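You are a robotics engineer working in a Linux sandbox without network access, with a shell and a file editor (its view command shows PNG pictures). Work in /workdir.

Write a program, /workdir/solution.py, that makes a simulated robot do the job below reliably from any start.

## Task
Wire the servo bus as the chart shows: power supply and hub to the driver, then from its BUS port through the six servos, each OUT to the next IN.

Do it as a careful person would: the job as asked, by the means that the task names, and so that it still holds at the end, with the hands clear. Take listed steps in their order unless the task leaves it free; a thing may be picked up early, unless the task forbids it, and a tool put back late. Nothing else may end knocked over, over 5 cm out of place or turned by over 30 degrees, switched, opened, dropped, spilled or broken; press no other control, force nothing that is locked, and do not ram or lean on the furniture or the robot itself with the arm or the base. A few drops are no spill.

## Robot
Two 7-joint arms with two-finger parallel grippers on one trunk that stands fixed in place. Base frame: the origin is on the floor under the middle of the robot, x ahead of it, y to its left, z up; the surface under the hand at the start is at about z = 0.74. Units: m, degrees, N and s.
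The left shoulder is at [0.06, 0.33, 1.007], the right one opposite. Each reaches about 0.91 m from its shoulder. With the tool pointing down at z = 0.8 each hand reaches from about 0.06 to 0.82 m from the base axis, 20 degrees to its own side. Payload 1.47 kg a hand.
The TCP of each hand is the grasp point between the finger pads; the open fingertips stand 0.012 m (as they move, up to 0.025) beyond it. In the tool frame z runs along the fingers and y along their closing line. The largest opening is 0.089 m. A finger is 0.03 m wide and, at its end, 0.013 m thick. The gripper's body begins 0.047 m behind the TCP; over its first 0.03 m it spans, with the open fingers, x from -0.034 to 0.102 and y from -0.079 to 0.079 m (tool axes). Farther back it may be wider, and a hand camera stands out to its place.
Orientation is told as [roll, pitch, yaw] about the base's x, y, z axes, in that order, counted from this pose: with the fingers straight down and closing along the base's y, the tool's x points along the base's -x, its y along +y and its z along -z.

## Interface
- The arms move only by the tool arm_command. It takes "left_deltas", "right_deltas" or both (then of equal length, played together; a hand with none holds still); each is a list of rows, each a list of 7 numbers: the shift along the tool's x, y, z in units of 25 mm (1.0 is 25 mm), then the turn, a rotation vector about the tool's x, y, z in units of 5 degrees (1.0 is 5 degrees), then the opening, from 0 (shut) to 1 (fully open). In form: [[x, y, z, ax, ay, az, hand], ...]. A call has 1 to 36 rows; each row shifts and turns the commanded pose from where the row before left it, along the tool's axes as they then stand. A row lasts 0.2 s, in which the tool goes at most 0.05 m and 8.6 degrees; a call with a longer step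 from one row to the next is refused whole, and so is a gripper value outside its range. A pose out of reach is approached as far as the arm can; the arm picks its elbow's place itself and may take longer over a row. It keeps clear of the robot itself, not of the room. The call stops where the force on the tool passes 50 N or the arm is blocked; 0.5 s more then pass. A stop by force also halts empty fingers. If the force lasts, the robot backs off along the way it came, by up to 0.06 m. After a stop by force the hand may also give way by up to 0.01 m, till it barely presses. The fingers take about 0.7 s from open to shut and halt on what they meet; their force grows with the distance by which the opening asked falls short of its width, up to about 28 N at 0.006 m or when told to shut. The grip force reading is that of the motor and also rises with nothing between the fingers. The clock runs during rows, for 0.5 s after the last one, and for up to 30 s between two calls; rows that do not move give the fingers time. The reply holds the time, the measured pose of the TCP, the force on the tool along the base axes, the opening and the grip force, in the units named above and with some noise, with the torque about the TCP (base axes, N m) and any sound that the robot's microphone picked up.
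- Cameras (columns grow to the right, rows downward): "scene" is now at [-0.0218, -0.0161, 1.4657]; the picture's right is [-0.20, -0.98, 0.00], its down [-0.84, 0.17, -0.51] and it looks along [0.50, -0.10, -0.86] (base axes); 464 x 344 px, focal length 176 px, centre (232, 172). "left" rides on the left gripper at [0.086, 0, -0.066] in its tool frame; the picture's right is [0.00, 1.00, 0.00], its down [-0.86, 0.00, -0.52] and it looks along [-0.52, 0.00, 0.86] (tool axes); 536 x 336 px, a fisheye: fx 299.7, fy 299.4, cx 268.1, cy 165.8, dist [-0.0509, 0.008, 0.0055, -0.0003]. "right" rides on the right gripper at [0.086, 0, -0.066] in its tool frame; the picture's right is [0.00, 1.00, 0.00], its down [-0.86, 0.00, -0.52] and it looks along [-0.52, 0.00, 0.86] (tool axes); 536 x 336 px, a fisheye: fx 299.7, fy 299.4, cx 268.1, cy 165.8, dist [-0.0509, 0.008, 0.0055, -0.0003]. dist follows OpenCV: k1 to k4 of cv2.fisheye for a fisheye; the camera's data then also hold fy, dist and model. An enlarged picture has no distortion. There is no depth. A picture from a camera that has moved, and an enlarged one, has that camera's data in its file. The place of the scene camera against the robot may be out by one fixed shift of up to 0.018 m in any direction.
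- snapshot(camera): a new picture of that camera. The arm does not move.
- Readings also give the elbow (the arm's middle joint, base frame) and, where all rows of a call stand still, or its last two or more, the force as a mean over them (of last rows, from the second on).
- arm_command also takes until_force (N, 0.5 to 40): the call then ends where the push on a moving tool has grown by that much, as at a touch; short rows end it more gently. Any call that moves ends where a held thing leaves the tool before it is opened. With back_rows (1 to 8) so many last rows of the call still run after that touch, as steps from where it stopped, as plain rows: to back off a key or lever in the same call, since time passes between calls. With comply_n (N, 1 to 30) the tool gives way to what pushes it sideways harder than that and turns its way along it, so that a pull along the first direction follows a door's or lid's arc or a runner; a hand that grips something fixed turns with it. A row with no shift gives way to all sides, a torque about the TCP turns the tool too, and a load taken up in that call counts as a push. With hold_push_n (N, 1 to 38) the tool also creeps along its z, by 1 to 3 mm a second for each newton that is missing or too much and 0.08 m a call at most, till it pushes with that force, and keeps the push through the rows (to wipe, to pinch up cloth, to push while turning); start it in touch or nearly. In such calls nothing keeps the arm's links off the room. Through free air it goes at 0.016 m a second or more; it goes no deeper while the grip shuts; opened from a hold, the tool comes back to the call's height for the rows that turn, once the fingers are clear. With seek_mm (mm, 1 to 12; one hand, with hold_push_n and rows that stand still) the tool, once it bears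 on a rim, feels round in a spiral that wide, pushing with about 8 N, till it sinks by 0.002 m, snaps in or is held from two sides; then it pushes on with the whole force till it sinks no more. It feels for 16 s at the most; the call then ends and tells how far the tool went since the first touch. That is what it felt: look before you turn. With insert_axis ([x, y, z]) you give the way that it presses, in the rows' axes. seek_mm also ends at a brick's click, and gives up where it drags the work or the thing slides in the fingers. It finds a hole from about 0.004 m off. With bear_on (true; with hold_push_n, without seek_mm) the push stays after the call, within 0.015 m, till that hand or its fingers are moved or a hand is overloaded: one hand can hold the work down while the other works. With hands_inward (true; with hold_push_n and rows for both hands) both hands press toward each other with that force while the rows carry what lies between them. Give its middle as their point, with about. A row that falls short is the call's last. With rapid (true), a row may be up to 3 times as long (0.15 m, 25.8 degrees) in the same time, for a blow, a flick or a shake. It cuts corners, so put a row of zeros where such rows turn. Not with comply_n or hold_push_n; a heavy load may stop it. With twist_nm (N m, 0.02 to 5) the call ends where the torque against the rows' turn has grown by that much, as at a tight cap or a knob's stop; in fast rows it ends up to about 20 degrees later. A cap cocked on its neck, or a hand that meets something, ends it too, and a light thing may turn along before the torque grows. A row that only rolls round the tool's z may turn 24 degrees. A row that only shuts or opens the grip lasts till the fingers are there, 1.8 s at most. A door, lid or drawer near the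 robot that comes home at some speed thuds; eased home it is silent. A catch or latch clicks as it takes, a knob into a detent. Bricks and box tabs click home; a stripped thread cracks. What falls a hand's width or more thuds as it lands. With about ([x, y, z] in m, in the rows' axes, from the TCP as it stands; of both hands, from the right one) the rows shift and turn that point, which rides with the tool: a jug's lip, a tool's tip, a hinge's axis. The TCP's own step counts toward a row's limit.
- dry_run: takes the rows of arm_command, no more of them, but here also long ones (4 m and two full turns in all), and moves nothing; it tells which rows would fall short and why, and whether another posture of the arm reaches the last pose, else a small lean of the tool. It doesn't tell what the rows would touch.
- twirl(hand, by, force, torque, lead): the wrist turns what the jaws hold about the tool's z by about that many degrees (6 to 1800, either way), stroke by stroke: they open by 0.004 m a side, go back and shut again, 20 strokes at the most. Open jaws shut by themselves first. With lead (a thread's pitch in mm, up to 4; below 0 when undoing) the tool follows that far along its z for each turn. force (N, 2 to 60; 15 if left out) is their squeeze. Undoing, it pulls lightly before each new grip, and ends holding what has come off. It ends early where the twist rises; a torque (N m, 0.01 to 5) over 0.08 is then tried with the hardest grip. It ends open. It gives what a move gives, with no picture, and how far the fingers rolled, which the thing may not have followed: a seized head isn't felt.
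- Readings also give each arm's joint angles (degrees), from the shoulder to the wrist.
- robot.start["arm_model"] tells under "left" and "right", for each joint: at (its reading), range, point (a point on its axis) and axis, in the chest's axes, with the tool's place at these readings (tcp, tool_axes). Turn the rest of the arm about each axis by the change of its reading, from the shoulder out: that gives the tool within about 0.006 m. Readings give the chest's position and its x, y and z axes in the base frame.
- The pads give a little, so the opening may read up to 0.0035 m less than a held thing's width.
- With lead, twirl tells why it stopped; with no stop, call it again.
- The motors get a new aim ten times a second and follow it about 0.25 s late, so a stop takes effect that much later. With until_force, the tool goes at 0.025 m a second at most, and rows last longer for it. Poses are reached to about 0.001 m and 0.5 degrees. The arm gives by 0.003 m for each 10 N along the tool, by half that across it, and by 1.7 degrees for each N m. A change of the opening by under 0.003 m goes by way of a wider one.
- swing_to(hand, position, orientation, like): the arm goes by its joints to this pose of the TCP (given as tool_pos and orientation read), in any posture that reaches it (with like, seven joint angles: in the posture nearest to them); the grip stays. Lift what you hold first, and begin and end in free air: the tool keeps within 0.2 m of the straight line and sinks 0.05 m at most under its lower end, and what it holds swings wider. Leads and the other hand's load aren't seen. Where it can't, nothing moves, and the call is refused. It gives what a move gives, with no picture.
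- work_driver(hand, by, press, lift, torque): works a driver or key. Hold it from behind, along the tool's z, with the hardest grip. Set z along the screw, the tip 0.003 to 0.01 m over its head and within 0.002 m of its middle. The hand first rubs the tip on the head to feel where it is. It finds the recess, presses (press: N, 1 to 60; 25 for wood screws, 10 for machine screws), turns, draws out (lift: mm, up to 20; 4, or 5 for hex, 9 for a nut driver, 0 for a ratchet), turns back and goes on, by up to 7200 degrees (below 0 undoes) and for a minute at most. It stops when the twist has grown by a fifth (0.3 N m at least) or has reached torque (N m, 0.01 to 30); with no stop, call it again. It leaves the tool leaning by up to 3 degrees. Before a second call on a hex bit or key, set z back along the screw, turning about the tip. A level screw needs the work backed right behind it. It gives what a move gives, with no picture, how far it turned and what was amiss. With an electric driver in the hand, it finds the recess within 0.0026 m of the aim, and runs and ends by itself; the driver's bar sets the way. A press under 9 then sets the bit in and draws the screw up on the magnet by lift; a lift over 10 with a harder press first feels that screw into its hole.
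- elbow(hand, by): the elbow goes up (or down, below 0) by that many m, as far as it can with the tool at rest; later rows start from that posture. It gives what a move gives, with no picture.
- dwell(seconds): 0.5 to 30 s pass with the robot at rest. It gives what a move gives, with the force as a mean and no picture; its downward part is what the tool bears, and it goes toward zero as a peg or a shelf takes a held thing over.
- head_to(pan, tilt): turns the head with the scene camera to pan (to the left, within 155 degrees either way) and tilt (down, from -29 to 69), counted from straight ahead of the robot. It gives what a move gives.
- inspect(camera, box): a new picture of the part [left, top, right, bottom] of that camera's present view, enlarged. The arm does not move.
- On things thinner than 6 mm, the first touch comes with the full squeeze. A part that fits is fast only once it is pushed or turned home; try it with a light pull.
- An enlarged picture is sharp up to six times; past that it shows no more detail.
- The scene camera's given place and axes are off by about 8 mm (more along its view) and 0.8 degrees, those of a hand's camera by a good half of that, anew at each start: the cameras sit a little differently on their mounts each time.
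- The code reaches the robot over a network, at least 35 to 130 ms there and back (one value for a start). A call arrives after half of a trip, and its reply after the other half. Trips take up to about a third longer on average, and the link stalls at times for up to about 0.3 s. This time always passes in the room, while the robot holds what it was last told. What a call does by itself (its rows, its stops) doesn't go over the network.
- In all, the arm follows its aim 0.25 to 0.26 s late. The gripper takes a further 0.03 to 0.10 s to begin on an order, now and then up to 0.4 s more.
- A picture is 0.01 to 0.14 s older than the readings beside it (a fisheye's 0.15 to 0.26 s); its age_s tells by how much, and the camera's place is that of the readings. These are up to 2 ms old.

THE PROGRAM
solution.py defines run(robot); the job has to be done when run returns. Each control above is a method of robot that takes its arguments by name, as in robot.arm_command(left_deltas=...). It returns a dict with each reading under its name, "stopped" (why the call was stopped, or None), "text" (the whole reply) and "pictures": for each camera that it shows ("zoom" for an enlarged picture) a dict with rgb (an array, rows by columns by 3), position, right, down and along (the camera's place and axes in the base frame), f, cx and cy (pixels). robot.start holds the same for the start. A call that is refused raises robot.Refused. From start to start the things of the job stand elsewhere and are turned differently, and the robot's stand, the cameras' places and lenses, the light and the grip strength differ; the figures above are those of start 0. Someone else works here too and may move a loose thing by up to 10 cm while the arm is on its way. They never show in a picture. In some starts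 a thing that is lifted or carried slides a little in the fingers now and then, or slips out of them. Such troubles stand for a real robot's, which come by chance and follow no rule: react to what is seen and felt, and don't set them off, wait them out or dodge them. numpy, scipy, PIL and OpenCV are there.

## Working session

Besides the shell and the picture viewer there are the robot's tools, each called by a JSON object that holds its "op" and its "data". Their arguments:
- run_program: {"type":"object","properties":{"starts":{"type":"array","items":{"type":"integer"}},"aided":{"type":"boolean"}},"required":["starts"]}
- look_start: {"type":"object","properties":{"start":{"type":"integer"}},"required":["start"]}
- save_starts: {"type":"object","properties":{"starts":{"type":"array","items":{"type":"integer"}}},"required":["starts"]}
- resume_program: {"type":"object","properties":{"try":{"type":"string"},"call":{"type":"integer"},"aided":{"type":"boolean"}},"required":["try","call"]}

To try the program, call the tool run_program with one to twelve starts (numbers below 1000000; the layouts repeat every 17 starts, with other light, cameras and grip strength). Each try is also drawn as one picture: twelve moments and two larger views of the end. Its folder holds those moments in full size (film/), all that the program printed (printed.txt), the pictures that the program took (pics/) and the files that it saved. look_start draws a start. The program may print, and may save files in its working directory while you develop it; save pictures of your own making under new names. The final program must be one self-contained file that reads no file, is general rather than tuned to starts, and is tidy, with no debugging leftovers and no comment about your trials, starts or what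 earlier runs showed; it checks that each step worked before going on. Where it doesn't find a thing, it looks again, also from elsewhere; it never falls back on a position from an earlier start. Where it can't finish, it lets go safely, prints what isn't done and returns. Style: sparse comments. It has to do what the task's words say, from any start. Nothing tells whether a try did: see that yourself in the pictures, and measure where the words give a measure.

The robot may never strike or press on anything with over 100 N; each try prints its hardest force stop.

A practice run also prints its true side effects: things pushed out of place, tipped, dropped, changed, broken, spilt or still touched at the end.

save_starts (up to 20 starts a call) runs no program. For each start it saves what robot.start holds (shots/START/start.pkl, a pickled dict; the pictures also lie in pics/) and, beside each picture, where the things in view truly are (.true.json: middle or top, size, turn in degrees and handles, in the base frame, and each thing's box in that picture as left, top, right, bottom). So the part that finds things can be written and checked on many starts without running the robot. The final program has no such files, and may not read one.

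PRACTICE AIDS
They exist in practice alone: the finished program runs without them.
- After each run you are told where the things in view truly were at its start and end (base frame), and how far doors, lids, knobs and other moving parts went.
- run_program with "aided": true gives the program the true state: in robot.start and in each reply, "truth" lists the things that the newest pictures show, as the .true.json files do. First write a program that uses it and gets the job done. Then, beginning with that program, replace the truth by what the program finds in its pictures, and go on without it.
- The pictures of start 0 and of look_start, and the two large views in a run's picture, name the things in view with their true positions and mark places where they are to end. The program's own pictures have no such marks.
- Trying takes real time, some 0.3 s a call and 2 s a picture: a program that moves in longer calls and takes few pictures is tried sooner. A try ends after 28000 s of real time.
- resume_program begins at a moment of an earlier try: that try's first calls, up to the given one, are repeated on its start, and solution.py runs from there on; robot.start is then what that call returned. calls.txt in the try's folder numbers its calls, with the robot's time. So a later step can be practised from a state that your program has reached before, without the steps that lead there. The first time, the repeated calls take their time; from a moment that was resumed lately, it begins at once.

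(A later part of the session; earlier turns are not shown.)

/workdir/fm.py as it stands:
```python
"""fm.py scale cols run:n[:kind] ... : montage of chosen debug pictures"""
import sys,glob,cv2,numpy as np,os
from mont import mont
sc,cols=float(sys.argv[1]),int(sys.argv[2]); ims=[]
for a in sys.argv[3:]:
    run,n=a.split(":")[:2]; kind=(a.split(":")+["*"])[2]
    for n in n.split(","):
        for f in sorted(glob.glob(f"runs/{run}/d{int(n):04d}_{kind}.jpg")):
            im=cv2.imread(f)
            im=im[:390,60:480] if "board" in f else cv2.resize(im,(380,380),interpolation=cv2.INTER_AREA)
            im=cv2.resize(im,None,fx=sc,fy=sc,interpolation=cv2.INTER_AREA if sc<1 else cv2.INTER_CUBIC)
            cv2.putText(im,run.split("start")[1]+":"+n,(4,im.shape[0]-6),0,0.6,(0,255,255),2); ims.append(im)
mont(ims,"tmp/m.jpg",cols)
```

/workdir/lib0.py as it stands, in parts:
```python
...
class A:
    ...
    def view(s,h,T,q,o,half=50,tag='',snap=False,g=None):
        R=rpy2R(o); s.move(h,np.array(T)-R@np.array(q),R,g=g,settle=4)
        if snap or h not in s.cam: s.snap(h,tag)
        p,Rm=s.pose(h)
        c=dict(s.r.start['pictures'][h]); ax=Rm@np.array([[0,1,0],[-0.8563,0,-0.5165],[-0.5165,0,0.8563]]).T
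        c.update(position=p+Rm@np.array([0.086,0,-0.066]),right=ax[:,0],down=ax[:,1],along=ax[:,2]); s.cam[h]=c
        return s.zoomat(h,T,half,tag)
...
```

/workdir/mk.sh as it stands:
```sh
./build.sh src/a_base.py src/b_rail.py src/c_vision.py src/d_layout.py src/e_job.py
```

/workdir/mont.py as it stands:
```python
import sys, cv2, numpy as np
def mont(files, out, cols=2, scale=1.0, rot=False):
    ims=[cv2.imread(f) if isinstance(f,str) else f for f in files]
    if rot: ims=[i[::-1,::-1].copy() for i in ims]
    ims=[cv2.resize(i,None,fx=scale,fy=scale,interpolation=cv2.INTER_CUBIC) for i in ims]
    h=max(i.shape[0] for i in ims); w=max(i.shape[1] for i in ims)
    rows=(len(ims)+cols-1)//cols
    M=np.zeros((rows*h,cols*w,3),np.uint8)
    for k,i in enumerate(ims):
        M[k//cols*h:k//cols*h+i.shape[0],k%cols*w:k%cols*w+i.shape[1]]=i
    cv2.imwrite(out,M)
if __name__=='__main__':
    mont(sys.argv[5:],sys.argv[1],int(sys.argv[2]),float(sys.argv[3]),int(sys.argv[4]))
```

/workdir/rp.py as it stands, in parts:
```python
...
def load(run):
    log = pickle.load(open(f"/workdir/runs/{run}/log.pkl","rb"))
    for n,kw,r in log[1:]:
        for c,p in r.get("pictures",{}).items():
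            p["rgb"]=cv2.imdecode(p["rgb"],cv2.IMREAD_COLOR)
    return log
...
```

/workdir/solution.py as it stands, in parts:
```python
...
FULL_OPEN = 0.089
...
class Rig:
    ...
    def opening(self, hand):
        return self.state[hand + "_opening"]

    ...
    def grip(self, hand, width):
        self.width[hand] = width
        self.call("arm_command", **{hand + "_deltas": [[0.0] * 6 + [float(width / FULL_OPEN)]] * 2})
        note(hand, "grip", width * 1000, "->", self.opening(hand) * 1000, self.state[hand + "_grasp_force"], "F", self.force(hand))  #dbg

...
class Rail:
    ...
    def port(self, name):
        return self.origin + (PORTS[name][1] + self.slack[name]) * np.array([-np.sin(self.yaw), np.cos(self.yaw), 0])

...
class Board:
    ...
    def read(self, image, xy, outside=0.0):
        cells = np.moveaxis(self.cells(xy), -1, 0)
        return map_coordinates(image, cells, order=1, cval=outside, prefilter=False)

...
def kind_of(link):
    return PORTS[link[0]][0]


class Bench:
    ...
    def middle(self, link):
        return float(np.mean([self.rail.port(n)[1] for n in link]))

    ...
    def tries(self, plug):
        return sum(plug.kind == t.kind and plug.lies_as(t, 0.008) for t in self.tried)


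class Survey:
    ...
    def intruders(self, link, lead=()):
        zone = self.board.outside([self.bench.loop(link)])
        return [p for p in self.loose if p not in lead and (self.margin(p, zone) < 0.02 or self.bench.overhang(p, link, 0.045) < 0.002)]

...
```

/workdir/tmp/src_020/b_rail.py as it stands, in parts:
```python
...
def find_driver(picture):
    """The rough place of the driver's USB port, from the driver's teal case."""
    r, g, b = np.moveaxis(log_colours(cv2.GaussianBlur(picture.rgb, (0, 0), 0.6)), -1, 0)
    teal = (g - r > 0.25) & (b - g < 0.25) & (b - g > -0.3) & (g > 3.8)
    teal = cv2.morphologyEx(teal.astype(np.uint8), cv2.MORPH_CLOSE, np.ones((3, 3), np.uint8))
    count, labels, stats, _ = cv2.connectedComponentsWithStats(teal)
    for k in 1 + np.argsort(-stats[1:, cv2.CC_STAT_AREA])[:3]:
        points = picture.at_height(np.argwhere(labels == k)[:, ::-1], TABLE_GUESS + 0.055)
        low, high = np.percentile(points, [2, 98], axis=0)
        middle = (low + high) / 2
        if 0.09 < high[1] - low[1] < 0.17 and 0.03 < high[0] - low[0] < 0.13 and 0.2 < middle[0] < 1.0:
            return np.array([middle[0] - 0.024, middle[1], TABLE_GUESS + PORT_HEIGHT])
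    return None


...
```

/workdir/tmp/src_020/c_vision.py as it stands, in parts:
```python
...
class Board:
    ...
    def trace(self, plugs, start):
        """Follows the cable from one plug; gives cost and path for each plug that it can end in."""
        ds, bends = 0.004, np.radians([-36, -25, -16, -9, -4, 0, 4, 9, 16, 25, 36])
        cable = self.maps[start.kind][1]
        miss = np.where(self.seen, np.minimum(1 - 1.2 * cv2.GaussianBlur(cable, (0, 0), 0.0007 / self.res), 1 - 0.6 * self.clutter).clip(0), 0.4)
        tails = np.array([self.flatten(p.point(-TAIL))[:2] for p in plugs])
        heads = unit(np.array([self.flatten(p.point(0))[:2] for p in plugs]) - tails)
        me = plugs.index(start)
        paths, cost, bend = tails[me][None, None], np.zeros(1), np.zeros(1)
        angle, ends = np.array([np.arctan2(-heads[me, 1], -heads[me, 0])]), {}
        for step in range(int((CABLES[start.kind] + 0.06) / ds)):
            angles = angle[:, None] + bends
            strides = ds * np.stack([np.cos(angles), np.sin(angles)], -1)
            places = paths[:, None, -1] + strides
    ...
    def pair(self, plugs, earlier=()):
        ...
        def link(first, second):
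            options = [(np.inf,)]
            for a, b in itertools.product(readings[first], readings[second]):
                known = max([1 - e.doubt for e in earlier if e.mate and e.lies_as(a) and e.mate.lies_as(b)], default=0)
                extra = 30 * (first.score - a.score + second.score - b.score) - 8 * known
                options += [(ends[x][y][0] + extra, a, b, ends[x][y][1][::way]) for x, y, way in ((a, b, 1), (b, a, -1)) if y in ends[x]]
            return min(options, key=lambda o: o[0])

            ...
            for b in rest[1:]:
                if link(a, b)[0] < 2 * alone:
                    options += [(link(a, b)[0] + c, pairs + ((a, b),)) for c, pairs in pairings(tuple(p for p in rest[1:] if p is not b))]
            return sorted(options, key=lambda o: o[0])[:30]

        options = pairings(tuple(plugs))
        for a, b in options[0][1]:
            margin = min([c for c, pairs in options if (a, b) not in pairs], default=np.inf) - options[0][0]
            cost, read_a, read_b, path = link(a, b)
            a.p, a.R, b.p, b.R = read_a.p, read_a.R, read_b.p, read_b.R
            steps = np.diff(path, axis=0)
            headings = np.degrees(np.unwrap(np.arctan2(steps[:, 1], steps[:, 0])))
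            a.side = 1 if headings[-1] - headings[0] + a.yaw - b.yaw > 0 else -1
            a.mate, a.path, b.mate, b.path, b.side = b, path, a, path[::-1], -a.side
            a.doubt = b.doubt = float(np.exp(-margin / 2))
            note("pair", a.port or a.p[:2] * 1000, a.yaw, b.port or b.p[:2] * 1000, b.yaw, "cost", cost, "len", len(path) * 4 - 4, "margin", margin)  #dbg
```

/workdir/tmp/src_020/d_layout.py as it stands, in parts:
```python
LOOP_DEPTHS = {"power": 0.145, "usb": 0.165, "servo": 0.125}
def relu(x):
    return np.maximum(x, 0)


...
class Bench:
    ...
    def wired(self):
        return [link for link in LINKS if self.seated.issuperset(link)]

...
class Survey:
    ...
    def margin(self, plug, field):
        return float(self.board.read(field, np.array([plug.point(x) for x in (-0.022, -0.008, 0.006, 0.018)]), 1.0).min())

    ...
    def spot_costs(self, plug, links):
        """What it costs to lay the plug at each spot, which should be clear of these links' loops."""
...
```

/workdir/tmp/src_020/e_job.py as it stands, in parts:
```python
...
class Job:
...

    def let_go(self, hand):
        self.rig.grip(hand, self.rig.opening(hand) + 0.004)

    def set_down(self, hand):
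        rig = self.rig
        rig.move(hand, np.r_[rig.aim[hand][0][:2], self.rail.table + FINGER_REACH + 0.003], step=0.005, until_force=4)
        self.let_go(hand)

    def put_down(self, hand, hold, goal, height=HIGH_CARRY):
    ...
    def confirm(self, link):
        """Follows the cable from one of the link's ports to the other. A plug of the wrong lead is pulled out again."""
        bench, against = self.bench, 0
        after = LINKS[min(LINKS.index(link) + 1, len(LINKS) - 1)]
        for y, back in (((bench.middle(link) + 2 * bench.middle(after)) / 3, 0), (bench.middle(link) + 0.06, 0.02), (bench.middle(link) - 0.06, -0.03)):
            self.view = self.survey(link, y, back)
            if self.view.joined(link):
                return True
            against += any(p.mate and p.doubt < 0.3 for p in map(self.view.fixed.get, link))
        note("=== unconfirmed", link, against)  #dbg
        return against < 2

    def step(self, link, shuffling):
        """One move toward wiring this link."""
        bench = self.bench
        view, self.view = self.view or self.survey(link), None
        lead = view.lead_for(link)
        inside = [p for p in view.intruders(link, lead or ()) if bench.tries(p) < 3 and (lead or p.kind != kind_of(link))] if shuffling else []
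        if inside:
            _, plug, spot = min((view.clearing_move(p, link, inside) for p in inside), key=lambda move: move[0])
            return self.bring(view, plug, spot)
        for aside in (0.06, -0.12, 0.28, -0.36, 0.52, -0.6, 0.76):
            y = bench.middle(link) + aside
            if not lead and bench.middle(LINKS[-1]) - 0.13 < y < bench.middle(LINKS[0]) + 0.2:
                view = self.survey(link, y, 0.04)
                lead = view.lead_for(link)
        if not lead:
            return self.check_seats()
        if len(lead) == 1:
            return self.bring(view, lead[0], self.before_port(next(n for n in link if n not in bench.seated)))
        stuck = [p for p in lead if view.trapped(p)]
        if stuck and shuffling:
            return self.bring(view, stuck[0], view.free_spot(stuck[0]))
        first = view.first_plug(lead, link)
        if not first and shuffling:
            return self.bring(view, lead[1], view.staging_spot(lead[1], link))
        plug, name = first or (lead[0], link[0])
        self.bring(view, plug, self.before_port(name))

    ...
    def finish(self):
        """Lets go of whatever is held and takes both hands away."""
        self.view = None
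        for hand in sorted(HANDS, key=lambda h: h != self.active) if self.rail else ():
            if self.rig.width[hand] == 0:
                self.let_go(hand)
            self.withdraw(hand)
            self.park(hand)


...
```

```bash
cd /workdir && grep -h " grip " runs/01[4-9]_*/printed.txt runs/020_*/printed.txt | awk '$5>1 {n++; d=$7-$5; if (d>1.2 || d<-1.2 || $8>2.5) print $0} END{print n}' | cut -c1-70 | head -20; grep -c thud runs/0[12]*/printed.txt | grep -v ":0"; python3 - <<'E'
import pickle
log=[e for e in pickle.load(open("/workdir/runs/020_start50/log.pkl","rb")) if "refused" not in e[2]]
for i in (78,79,80,82): print(i, log[i][1].get("left_deltas")[-1], log[i][2]["time"], log[i][2]["left_opening"], log[i][2]["left_grasp_force"], [l for l in log[i][2]["text"].split("\n") if ":" not in l[:26] or "heard" in l])
E
python3 fm.py 1 2 020_start50:68,83:board
```

```text
#156/p32 379s left grip 19.8 -> 18.1 0.9 F [-0.21 0.26 0.22]
#79/p21 223s left grip 20.1 -> 23.7 7.9 F [0.16 0.33 0.13]
1387
runs/016_start37/printed.txt:1
runs/020_start50/printed.txt:1
78 [0.0, 0.0, 0.0, 0.0, 0.0, 0.0, 0.0] 124.9 0.0161 28.0 ["left joints allow a turn about the tool's z of: [50.0, -360.0]"]
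79 [0.0, 0.0, 0.0, 0.0, 0.0, 0.0, 0.2258426966292135] 126.1 0.0237 7.9 ["left joints allow a turn about the tool's z of: [50.0, -360.0]"]
80 [0.0, 0.0, 0.0, 0.0, 0.0, 0.0, 0.2258426966292135] 130.2 0.0237 7.8 ["left joints allow a turn about the tool's z of: [40.0, -360.0]"]
82 [0.0, 0.0, 0.0, 0.0, 0.0, 0.0, 1.0] 132.4 0.0887 0.1 ["left joints allow a turn about the tool's z of: [40.0, -350.0]", 'heard: thud']
```

View /workdir/tmp/m.jpg

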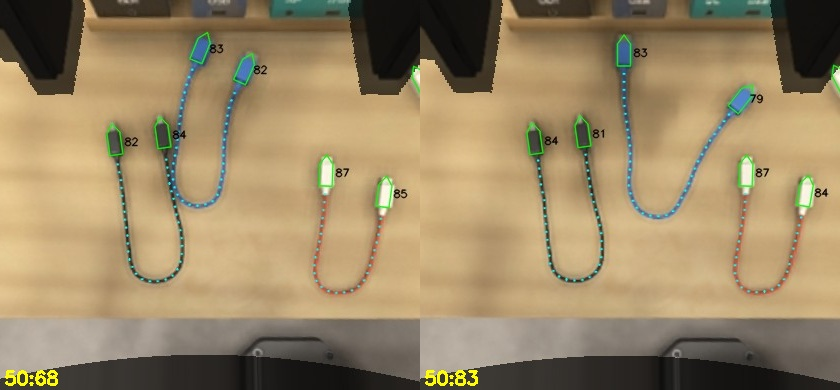

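```bash
cd /workdir && python3 - <<'E'
p="src/e_job.py"; s=open(p).read()
def rep(a,b,n=1):
    global s
    assert s.count(a)==n,(a,s.count(a))
    s=s.replace(a,b)
rep('''    def let_go(self, hand):
        self.rig.grip(hand, self.rig.opening(hand) + 0.004)
''','''    def let_go(self, hand):
        """Opens a little, and further if the plug turns and stays pinched."""
        rig = self.rig
        for _ in range(4):
            rig.grip(hand, min(rig.opening(hand) + 0.004, FULL_OPEN))
            if rig.opening(hand) < rig.width[hand] + 0.0012:
                break
''')
rep('''            if self.rig.width[hand] == 0:
                self.let_go(hand)
''','''            if self.rig.width[hand] == 0:
                self.set_down(hand)
''')
rep('''        """Lets go of whatever is held and takes both hands away."""''','''        """Sets down whatever is held and takes both hands away."""''')
open(p,"w").write(s)
E
cat > final.sh <<'E'
#!/bin/bash
cd /workdir
cat src/{a_base,b_rail,c_vision,d_layout,e_job}.py | grep -v '#dbg$' > ${1:-solution.py}
python3 - ${1:-solution.py} <<'P'
import ast, sys, builtins, collections
src=open(sys.argv[1]).read(); t=ast.parse(src)
loads=collections.Counter(n.id for n in ast.walk(t) if isinstance(n,ast.Name) and isinstance(n.ctx,ast.Load))
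attrs=collections.Counter(n.attr for n in ast.walk(t) if isinstance(n,ast.Attribute) and isinstance(n.ctx,ast.Load))
stores={n.id for n in ast.walk(t) if isinstance(n,ast.Name) and isinstance(n.ctx,ast.Store)}|{n.arg for n in ast.walk(t) if isinstance(n,ast.arg)}
defs={n.name for n in ast.walk(t) if isinstance(n,(ast.FunctionDef,ast.ClassDef))}
imps={(a.asname or a.name) for n in ast.walk(t) if isinstance(n,(ast.Import,ast.ImportFrom)) for a in n.names}
exc={n.name for n in ast.walk(t) if isinstance(n,ast.ExceptHandler)}
print("undefined",[n for n in loads if n not in stores|defs|imps|exc and not hasattr(builtins,n)])
print("unused defs",[d for d in defs|imps if not loads[d] and not attrs[d] and d not in("__init__","run")])
print("unused attrs",{n.attr for n in ast.walk(t) if isinstance(n,ast.Attribute) and isinstance(n.ctx,ast.Store) and not attrs[n.attr]})
for f in ast.walk(t):
    if isinstance(f,(ast.FunctionDef,ast.Module)):
        l={n.id for n in ast.walk(f) if isinstance(n,ast.Name) and isinstance(n.ctx,ast.Load)}
        s={n.id for n in ast.walk(f) if isinstance(n,ast.Name) and isinstance(n.ctx,ast.Store)}|({a.arg for a in f.args.args} if isinstance(f,ast.FunctionDef) else set())
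        u=s-l-{"_","self"}
        if u: print("unused in",getattr(f,"name","module"),u)
print("lines",len(src.split("\n")),"longest",max(map(len,src.split("\n"))), "over 140:",sum(len(l)>140 for l in src.split("\n")))
P
E
chmod +x final.sh; ./final.sh; grep -n "#" solution.py; awk 'length>140 {print FILENAME": "FNR": "length}' solution.py; grep -h " grip " runs/020_*/printed.txt | awk '$5>1 {d=$7-$5; h[sprintf("%.1f",d)]++} END{for(k in h) print k, h[k]}' | sort -n | tr '\n' ';'
```

```text
undefined []
unused defs []
unused attrs set()
unused in find_driver {'count'}
unused in pair {'cost'}
lines 1627 longest 152 over 140: 8
21:# Two postures with the last joint wound either way: for turning the hand outward, and inward.
24:# Name, kind and offset along the rail from the driver's USB port.
33:# Front (from the devices' faces) and height of the devices, their name plates and the chart.
36:# Plug bodies: width, height, edge radius. Noses: length, width, height, edge radius.
1001:    # Moving about
1064:    # Finding the rail
1138:    # Looking at the leads
1162:    # Handling a plug
1456:    # Checking the plugs in their ports
1533:    # Wiring
solution.py: 647: 145
solution.py: 752: 146
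solution.py: 903: 141
solution.py: 922: 143
solution.py: 926: 144
solution.py: 947: 151
solution.py: 1539: 152
solution.py: 1551: 143
-1.0 1;-0.8 1;-0.7 3;-0.6 4;-0.5 6;-0.4 18;-0.3 24;-0.2 30;-0.1 29;0.0 52;0.1 46;0.2 28;0.3 30;0.4 11;0.5 9;0.6 5;0.7 2;0.8 3;1.0 2;3.6 1;
```

```bash
cd /workdir && python3 - <<'E'
def edit(p,*pairs):
    s=open(p).read()
    for a,b in pairs:
        assert s.count(a)==1,(p,a,s.count(a))
        s=s.replace(a,b)
    open(p,"w").write(s)
edit("src/b_rail.py",("    count, labels, stats, _ =","    _, labels, stats, _ ="))
edit("src/c_vision.py",
 ("            cost, read_a, read_b, path = link(a, b)\n","            _, read_a, read_b, path = link(a, b)\n"),
 ('"cost", cost,','"cost", link(a, b)[0],'),
 ('''        miss = np.where(self.seen, np.minimum(1 - 1.2 * cv2.GaussianBlur(cable, (0, 0), 0.0007 / self.res), 1 - 0.6 * self.clutter).clip(0), 0.4)
''','''        miss = np.where(self.seen, np.minimum(1 - 1.2 * cable, 1 - 0.6 * self.clutter).clip(0), 0.4)
'''),
 ("        cable = self.maps[start.kind][1]\n","        cable = cv2.GaussianBlur(self.maps[start.kind][1], (0, 0), 0.0007 / self.res)\n"),
)
edit("src/e_job.py",
 ("rig.width[hand] + 0.0012:","rig.width[hand] + 0.0015:"),
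 ('''        for y, back in (((bench.middle(link) + 2 * bench.middle(after)) / 3, 0), (bench.middle(link) + 0.06, 0.02), (bench.middle(link) - 0.06, -0.03)):
''','''        middle = bench.middle(link)
        for y, back in (((middle + 2 * bench.middle(after)) / 3, 0), (middle + 0.06, 0.02), (middle - 0.06, -0.03)):
'''),
 ('''        inside = [p for p in view.intruders(link, lead or ()) if bench.tries(p) < 3 and (lead or p.kind != kind_of(link))] if shuffling else []
        if inside:
''','''        inside = [p for p in view.intruders(link, lead or ()) if bench.tries(p) < 3 and (lead or p.kind != kind_of(link))]
        if inside and shuffling:
'''),
)
E
./final.sh; awk 'length>140 {print FNR": "$0}' solution.py
```

```text
undefined []
unused defs []
unused attrs set()
lines 1628 longest 151 over 140: 5
752:         return np.vstack([a, b, (a + b) / 2 + (a - b) / 2 * np.cos(t) - [1, 0] * (0.03 + (LOOP_DEPTHS[kind_of(link)] - 0.03) * np.sin(t) ** 0.7)])
903:         costs = (self.spot_costs(plug, self.bench.wired()) + 0.3 * abs(y - self.bench.rail.port(link[1])[1] + 0.015) + (x > self.face - 0.08)
922:         total = (costs[0][:, None] + costs[1] + 5 * relu(0.042 - apart[..., 1]) + 0.05 * relu(apart[..., 1] - 0.06) + 0.03 * abs(apart[..., 0])
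926:         moves = [(min(apart[a, b, 1], 0.05) - self.awkward(lead[n]), lead[n], places[n][k]) for n, k, a, b in ((0, i, i, 0), (1, j, 0, j)) if k]
947:             cost = 0.0002 * crowd + 0.0005 * i + 0.00005 * abs(piece.yaw) + 0.03 * bench.tries(piece) + 3 * relu(0.02 - self.margin(piece, self.wired))
```

```bash
cd /workdir && python3 - <<'E'
def edit(p,*pairs):
    s=open(p).read()
    for a,b in pairs:
        assert s.count(a)==1,(p,a,s.count(a))
        s=s.replace(a,b)
    open(p,"w").write(s)
edit("src/d_layout.py",
 ('''        return np.vstack([a, b, (a + b) / 2 + (a - b) / 2 * np.cos(t) - [1, 0] * (0.03 + (LOOP_DEPTHS[kind_of(link)] - 0.03) * np.sin(t) ** 0.7)])
''','''        depth = 0.03 + (LOOP_DEPTHS[kind_of(link)] - 0.03) * np.sin(t) ** 0.7
        return np.vstack([a, b, (a + b) / 2 + (a - b) / 2 * np.cos(t) - [1, 0] * depth])
'''),
 ('''        costs = (self.spot_costs(plug, self.bench.wired()) + 0.3 * abs(y - self.bench.rail.port(link[1])[1] + 0.015) + (x > self.face - 0.08)
''','''        aside = y - self.bench.rail.port(link[1])[1] + 0.015
        costs = (self.spot_costs(plug, self.bench.wired()) + 0.3 * abs(aside) + (x > self.face - 0.08)
'''),
 ('''0.05 * relu(apart[..., 1] - 0.06) + 0.03 * abs(apart[..., 0])
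                 + 5 * relu(''','''0.05 * relu(apart[..., 1] - 0.06)
                 + 0.03 * abs(apart[..., 0]) + 5 * relu('''),
 ('''lead[n], places[n][k]) for n, k, a, b in''','''lead[n], places[n][k])
                 for n, k, a, b in'''),
 ('''            cost = 0.0002 * crowd + 0.0005 * i + 0.00005 * abs(piece.yaw) + 0.03 * bench.tries(piece) + 3 * relu(0.02 - self.margin(piece, self.wired))
''','''            cost = (0.0002 * crowd + 0.0005 * i + 0.00005 * abs(piece.yaw) + 0.03 * bench.tries(piece)
                    + 3 * relu(0.02 - self.margin(piece, self.wired)))
'''),
)
E
./final.sh; sed -n 955,1150p solution.py; tail -32 solution.py; grep -n -E "note\(|debug|_tb|pickle|open\(|imwrite" solution.py
```

```text
undefined []
unused defs []
unused attrs set()
lines 1632 longest 140 over 140: 0


HOVER = 0.10
STAND_OFF = 0.010
LOW_CARRY = 0.024
HIGH_CARRY = PORT_HEIGHT + 0.02
CROSS_LIMIT = 0.22


def demands(hand, stops):
    """How far these poses take the hand across the middle, and its least and greatest turn outward."""
    turns = [SIDE[hand] * np.degrees(np.arctan2(-R[1, 0], -R[0, 0])) for _, R in stops]
    return max(-SIDE[hand] * p[1] for p, _ in stops), min(turns), max(turns)


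def effort(hand, stops):
    across, least, _ = demands(hand, stops)
    return int(across > 0.1) + int(across > 0.15) + int(least < -50)


def grasp_pose(plug, pitch, tips):
    """The tool's pose round a plug, with the pads just behind the body's front and their lowest corner at height `tips`."""
    s, c = np.sin(np.radians(-pitch)), np.cos(np.radians(pitch))
    heading = euler(0, 0, plug.yaw)
    p = plug.p + heading[:, 0] * (0.008 - FINGER_REACH * s - 0.015 * c)
    p[2] = tips + FINGER_REACH * c + 0.015 * abs(s)
    return p, tool_axes(0, pitch, plug.yaw)


class Hold:
    """How a plug sits in the tool frame."""

    def __init__(self, plug, pose):
        self.kind, self.p, self.R = plug.kind, pose[1].T @ (plug.p - pose[0]), pose[1].T @ plug.R

    def plug(self, pose):
        return Plug(self.kind, pose[0] + pose[1] @ self.p, pose[1] @ self.R)

    def pose(self, tip, yaw=0.0):
        """The tool's pose that puts the level plug's tip there."""
        pitch = np.clip(-Plug(self.kind, self.p, DOWN @ self.R).tilt, -30, 3)
        R = tool_axes(0, pitch, yaw)
        return tip - self.plug((np.zeros(3), R)).tip, R


class Job:
    def __init__(self, robot):
        self.rig, self.rail, self.bench, self.active = Rig(robot), None, None, None
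        self.view, self.earlier, self.misses, self.sounds_known = None, [], [], 0

    # Moving about

    def rest(self, hand, wound=1):
        return np.array([0.36, 0.40 * SIDE[hand], 1.10]), tool_axes(yaw=10 * wound * SIDE[hand])

    def wound(self, hand):
        return 1 if self.rig.state[hand + "_joint angles"][6] < 0 else -1

    def route(self, hand, p, R):
        """Up, across and down."""
        (here, axes), level = self.rig.aim[hand], self.rail.table + HOVER
        stops = [(np.r_[here[:2], level], axes)] if here[2] < level - 0.002 else []
        return stops + ([(np.r_[p[:2], level], R)] if p[2] < level - 0.002 else []) + [(p, R)]

    def park(self, hand):
        joint = self.rig.state[hand + "_joint angles"][6]
        yaw = self.rig.state[hand + "_orientation"][2]
        wound = self.wound(hand) if abs(joint) > 90 or abs(yaw) < 30 else np.sign(yaw * SIDE[hand])
        if not self.go(hand, *self.rest(hand, wound)):
            self.rig.move(hand, *self.rest(hand, wound), until_force=8)
        if self.active == hand:
            self.active = None

    def use(self, hand):
        if self.active not in (None, hand):
            self.park(self.active)
        self.active = hand

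    def rewind(self, hand, wound):
        self.park(hand)
        self.active = hand
        p, _ = self.rest(hand)
        try:
            self.rig.call("swing_to", hand=hand, position=p.tolist(), orientation=[0, 0, 10 * wound * SIDE[hand]], like=POSTURES[wound])
        except self.rig.robot.Refused:
            return
        self.rig.aim[hand] = self.rig.pose(hand)

    def ready(self, hand, stops):
        """Whether the hand can go through these poses and up again, if need be from another posture."""
        across, least, most = demands(hand, stops)
        if across > CROSS_LIMIT:
            return False
        self.use(hand)
        contorted = (np.abs(self.rig.state[hand + "_joint angles"][:3]) > [150, 75, 150]).any()
        suited = not contorted and (least > -50 if self.wound(hand) > 0 else least < -30)
        p, R = stops[-1]
        rise = (np.r_[p[:2], max(p[2], self.rail.table + HOVER + 0.01)], R)
        postures = [-1, 1] if least < -50 else [1] if most > 40 else [1, -1]
        for wound in [None, *postures] if suited else postures:
            if wound:
                self.rewind(hand, wound)
            if self.rig.reaches(hand, [*self.route(hand, *stops[0]), *stops[1:], rise]):
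                return True
        return False

    def go(self, hand, p, R, **options):
        return self.rig.follow({hand: self.route(hand, p, R)}, **options)

    def hands_for(self, y):
        first = self.active if self.active and SIDE[self.active] * y > -0.04 else "left" if y > 0 else "right"
        return sorted(HANDS, key=lambda h: h != first)

    # Finding the rail

    def driver_guesses(self):
        """Rough places of the driver, from each camera and then with the head turned."""
        for camera in ("scene", *HANDS):
            yield find_driver(self.rig.snapshot(camera))
        for pan, tilt in ((0, 50), (25, 50), (-25, 50), (0, 35), (0, 65)):
            self.rig.call("head_to", pan=pan, tilt=tilt)
            yield find_driver(self.rig.snapshot("scene"))

    def close_in(self, guess):
        """Looks down on the driver till it lies where it is expected, and then at its ports."""
        for _ in range(3):
            self.rail = Rail(self.rig, guess)
            guess = find_driver(self.overview(guess[1], "left").picture)
            if guess is None:
                return False
            if np.linalg.norm(guess - self.rail.origin) < 0.03:
                self.rail = Rail(self.rig, guess)
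                return self.calibrate("left", "driver USB", 95)
        return False

    def find_rail(self):
        rig = self.rig
        rig.width = dict.fromkeys(HANDS, FULL_OPEN)
        rig.follow({h: [self.rest(h, self.wound(h))] for h in HANDS})
        for guess in self.driver_guesses():
            if guess is not None:
                if self.close_in(guess):
                    break
                self.park("left")
        else:
            raise Trouble("the driver was not found")
        self.feel_table("left")
        name = min((n for n in PORTS if n.startswith("servo")), key=lambda n: abs(self.rail.port(n)[1] + 0.2))
        if not (self.calibrate("right", name, 60) or self.calibrate("right", name, 80)):
            raise Trouble("the servos' ports were not found")
        self.bench = Bench(self.rail)

    def calibrate(self, hand, name, half):
        """Looks at one device's ports from several sides; goes close only once they were seen."""
        rig, rail, seen = self.rig, self.rail, 0
        views = [(-20, 0, -0.08, 0.10, 0.028), (-35, 25, -0.07, 0.08, 0.018), (-30, -20, -0.07, 0.08, 0.012),
                 (-3, -15, -0.055, 0.09, 0.012), (-8, 30, -0.06, 0.09, 0.008), (-20, 0, -0.055, 0.04, 0.005)]
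        for index, (pitch, yaw, x, z, span) in enumerate(views):
            if seen < index - 2:
                return False
            names = rail.group(name)
            target = np.mean([rail.port(n) for n in names], 0)
            poses = [(target - R @ [x, 0, z], R) for R in (tool_axes(0, pitch, k * yaw * SIDE[hand]) for k in (1, 0.5, 0, -0.6))]
            self.use(hand)
            pose = next((pose for pose in poses if rig.reaches(hand, [pose])), None)
            if pose is None and not seen and self.ready(hand, poses[:1]):
                pose = poses[0]
            if pose and rig.move(hand, *pose, settle=5):
                seen += rail.observe(hand, rig.zoom(hand, target, half), names, span if seen else 0.028)
        return seen >= 4

    def feel_table(self, hand):
        rig, rail = self.rig, self.rail
        board = self.overview(rail.port("hub USB")[1], hand)
        room = cv2.distanceTransform(((board.clutter < 0.5) & board.on_table).astype(np.uint8), cv2.DIST_L2, 3) * board.res
        score = np.minimum(room, 0.05) - 0.1 * np.linalg.norm((board.grid - rail.port("hub USB") + 0.12 * AHEAD)[..., :2], axis=-1)
        score[board.grid[..., 0] > rail.origin[0] - 0.07] = -1
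        spot = board.grid[np.unravel_index(score.argmax(), score.shape)]
        rig.width[hand] = 0.015
        above = (np.r_[spot[:2], rail.table + FINGER_REACH + 0.012], tool_axes())
        if self.ready(hand, [above]) and self.go(hand, *above, settle=4):
            if not rig.shift(hand, -0.02 * UP, step=0.001, until_force=3):
                level = rig.pose(hand)[0][2] - FINGER_REACH + 0.0001 * max(rig.force(hand)[2], 0)
                if abs(level - rail.table) < 0.0035:
                    rail.felt = level
                    rail.fit()

    # Looking at the leads

    def overview(self, y, hand=None, back=0.0):
        rig, rail = self.rig, self.rail
        for hand in 2 * ([hand] if hand else self.hands_for(y)):
            rig.width[hand] = FULL_OPEN
            for pitch, aside in ((16, 0), (12, 0), (8, 0.02), (4, 0.04), (0, 0.07), (-4, 0.1)):
                R = tool_axes(0, pitch, 0)
                eye = np.array([rail.origin[0] - 0.215 - back - 0.004 * (16 - pitch), y + aside * SIDE[hand], rail.table + 0.355])
                if len(self.bench.wired()) == len(LINKS):
                    return
            else:
                if LINKS[LINKS.index(todo[0]):] != todo:
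                    self.view = None
                self.wire(todo[0])

    def finish(self):
        """Sets down whatever is held and takes both hands away."""
        self.view = None
        for hand in sorted(HANDS, key=lambda h: h != self.active) if self.rail else ():
            if self.rig.width[hand] == 0:
                self.set_down(hand)
            self.withdraw(hand)
            self.park(hand)


def run(robot):
    job = Job(robot)
    for _ in range(2):
        try:
            if not job.bench:
                job.find_rail()
            job.wire_all()
            break
        except Exception as trouble:
            print(f"Interrupted: {trouble}.")
        finally:
            job.finish()
    for link in LINKS:
        if not job.bench or link not in job.bench.wired():
            print(f"Not wired: {link[0]} to {link[1]}.")
```

```bash
cd /workdir && sed -n 78,84p runs/020_start50/calls.txt | cut -c1-260; grep -c -i -E "thud|snap" runs/020_start50/calls.txt; cp solution.py tmp/final_021.py; rm -rf tmp/src_021; cp -r src tmp/src_021; df -h /workdir | tail -1
```

```text
78 124.9 s arm_command
79 126.1 s arm_command
80 130.2 s arm_command
81 130.3 s dry_run
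82 132.4 s arm_command
83 132.5 s snapshot
84 137.9 s dry_run
32
/dev/vda        252G  6.2G   75G   8% /
```

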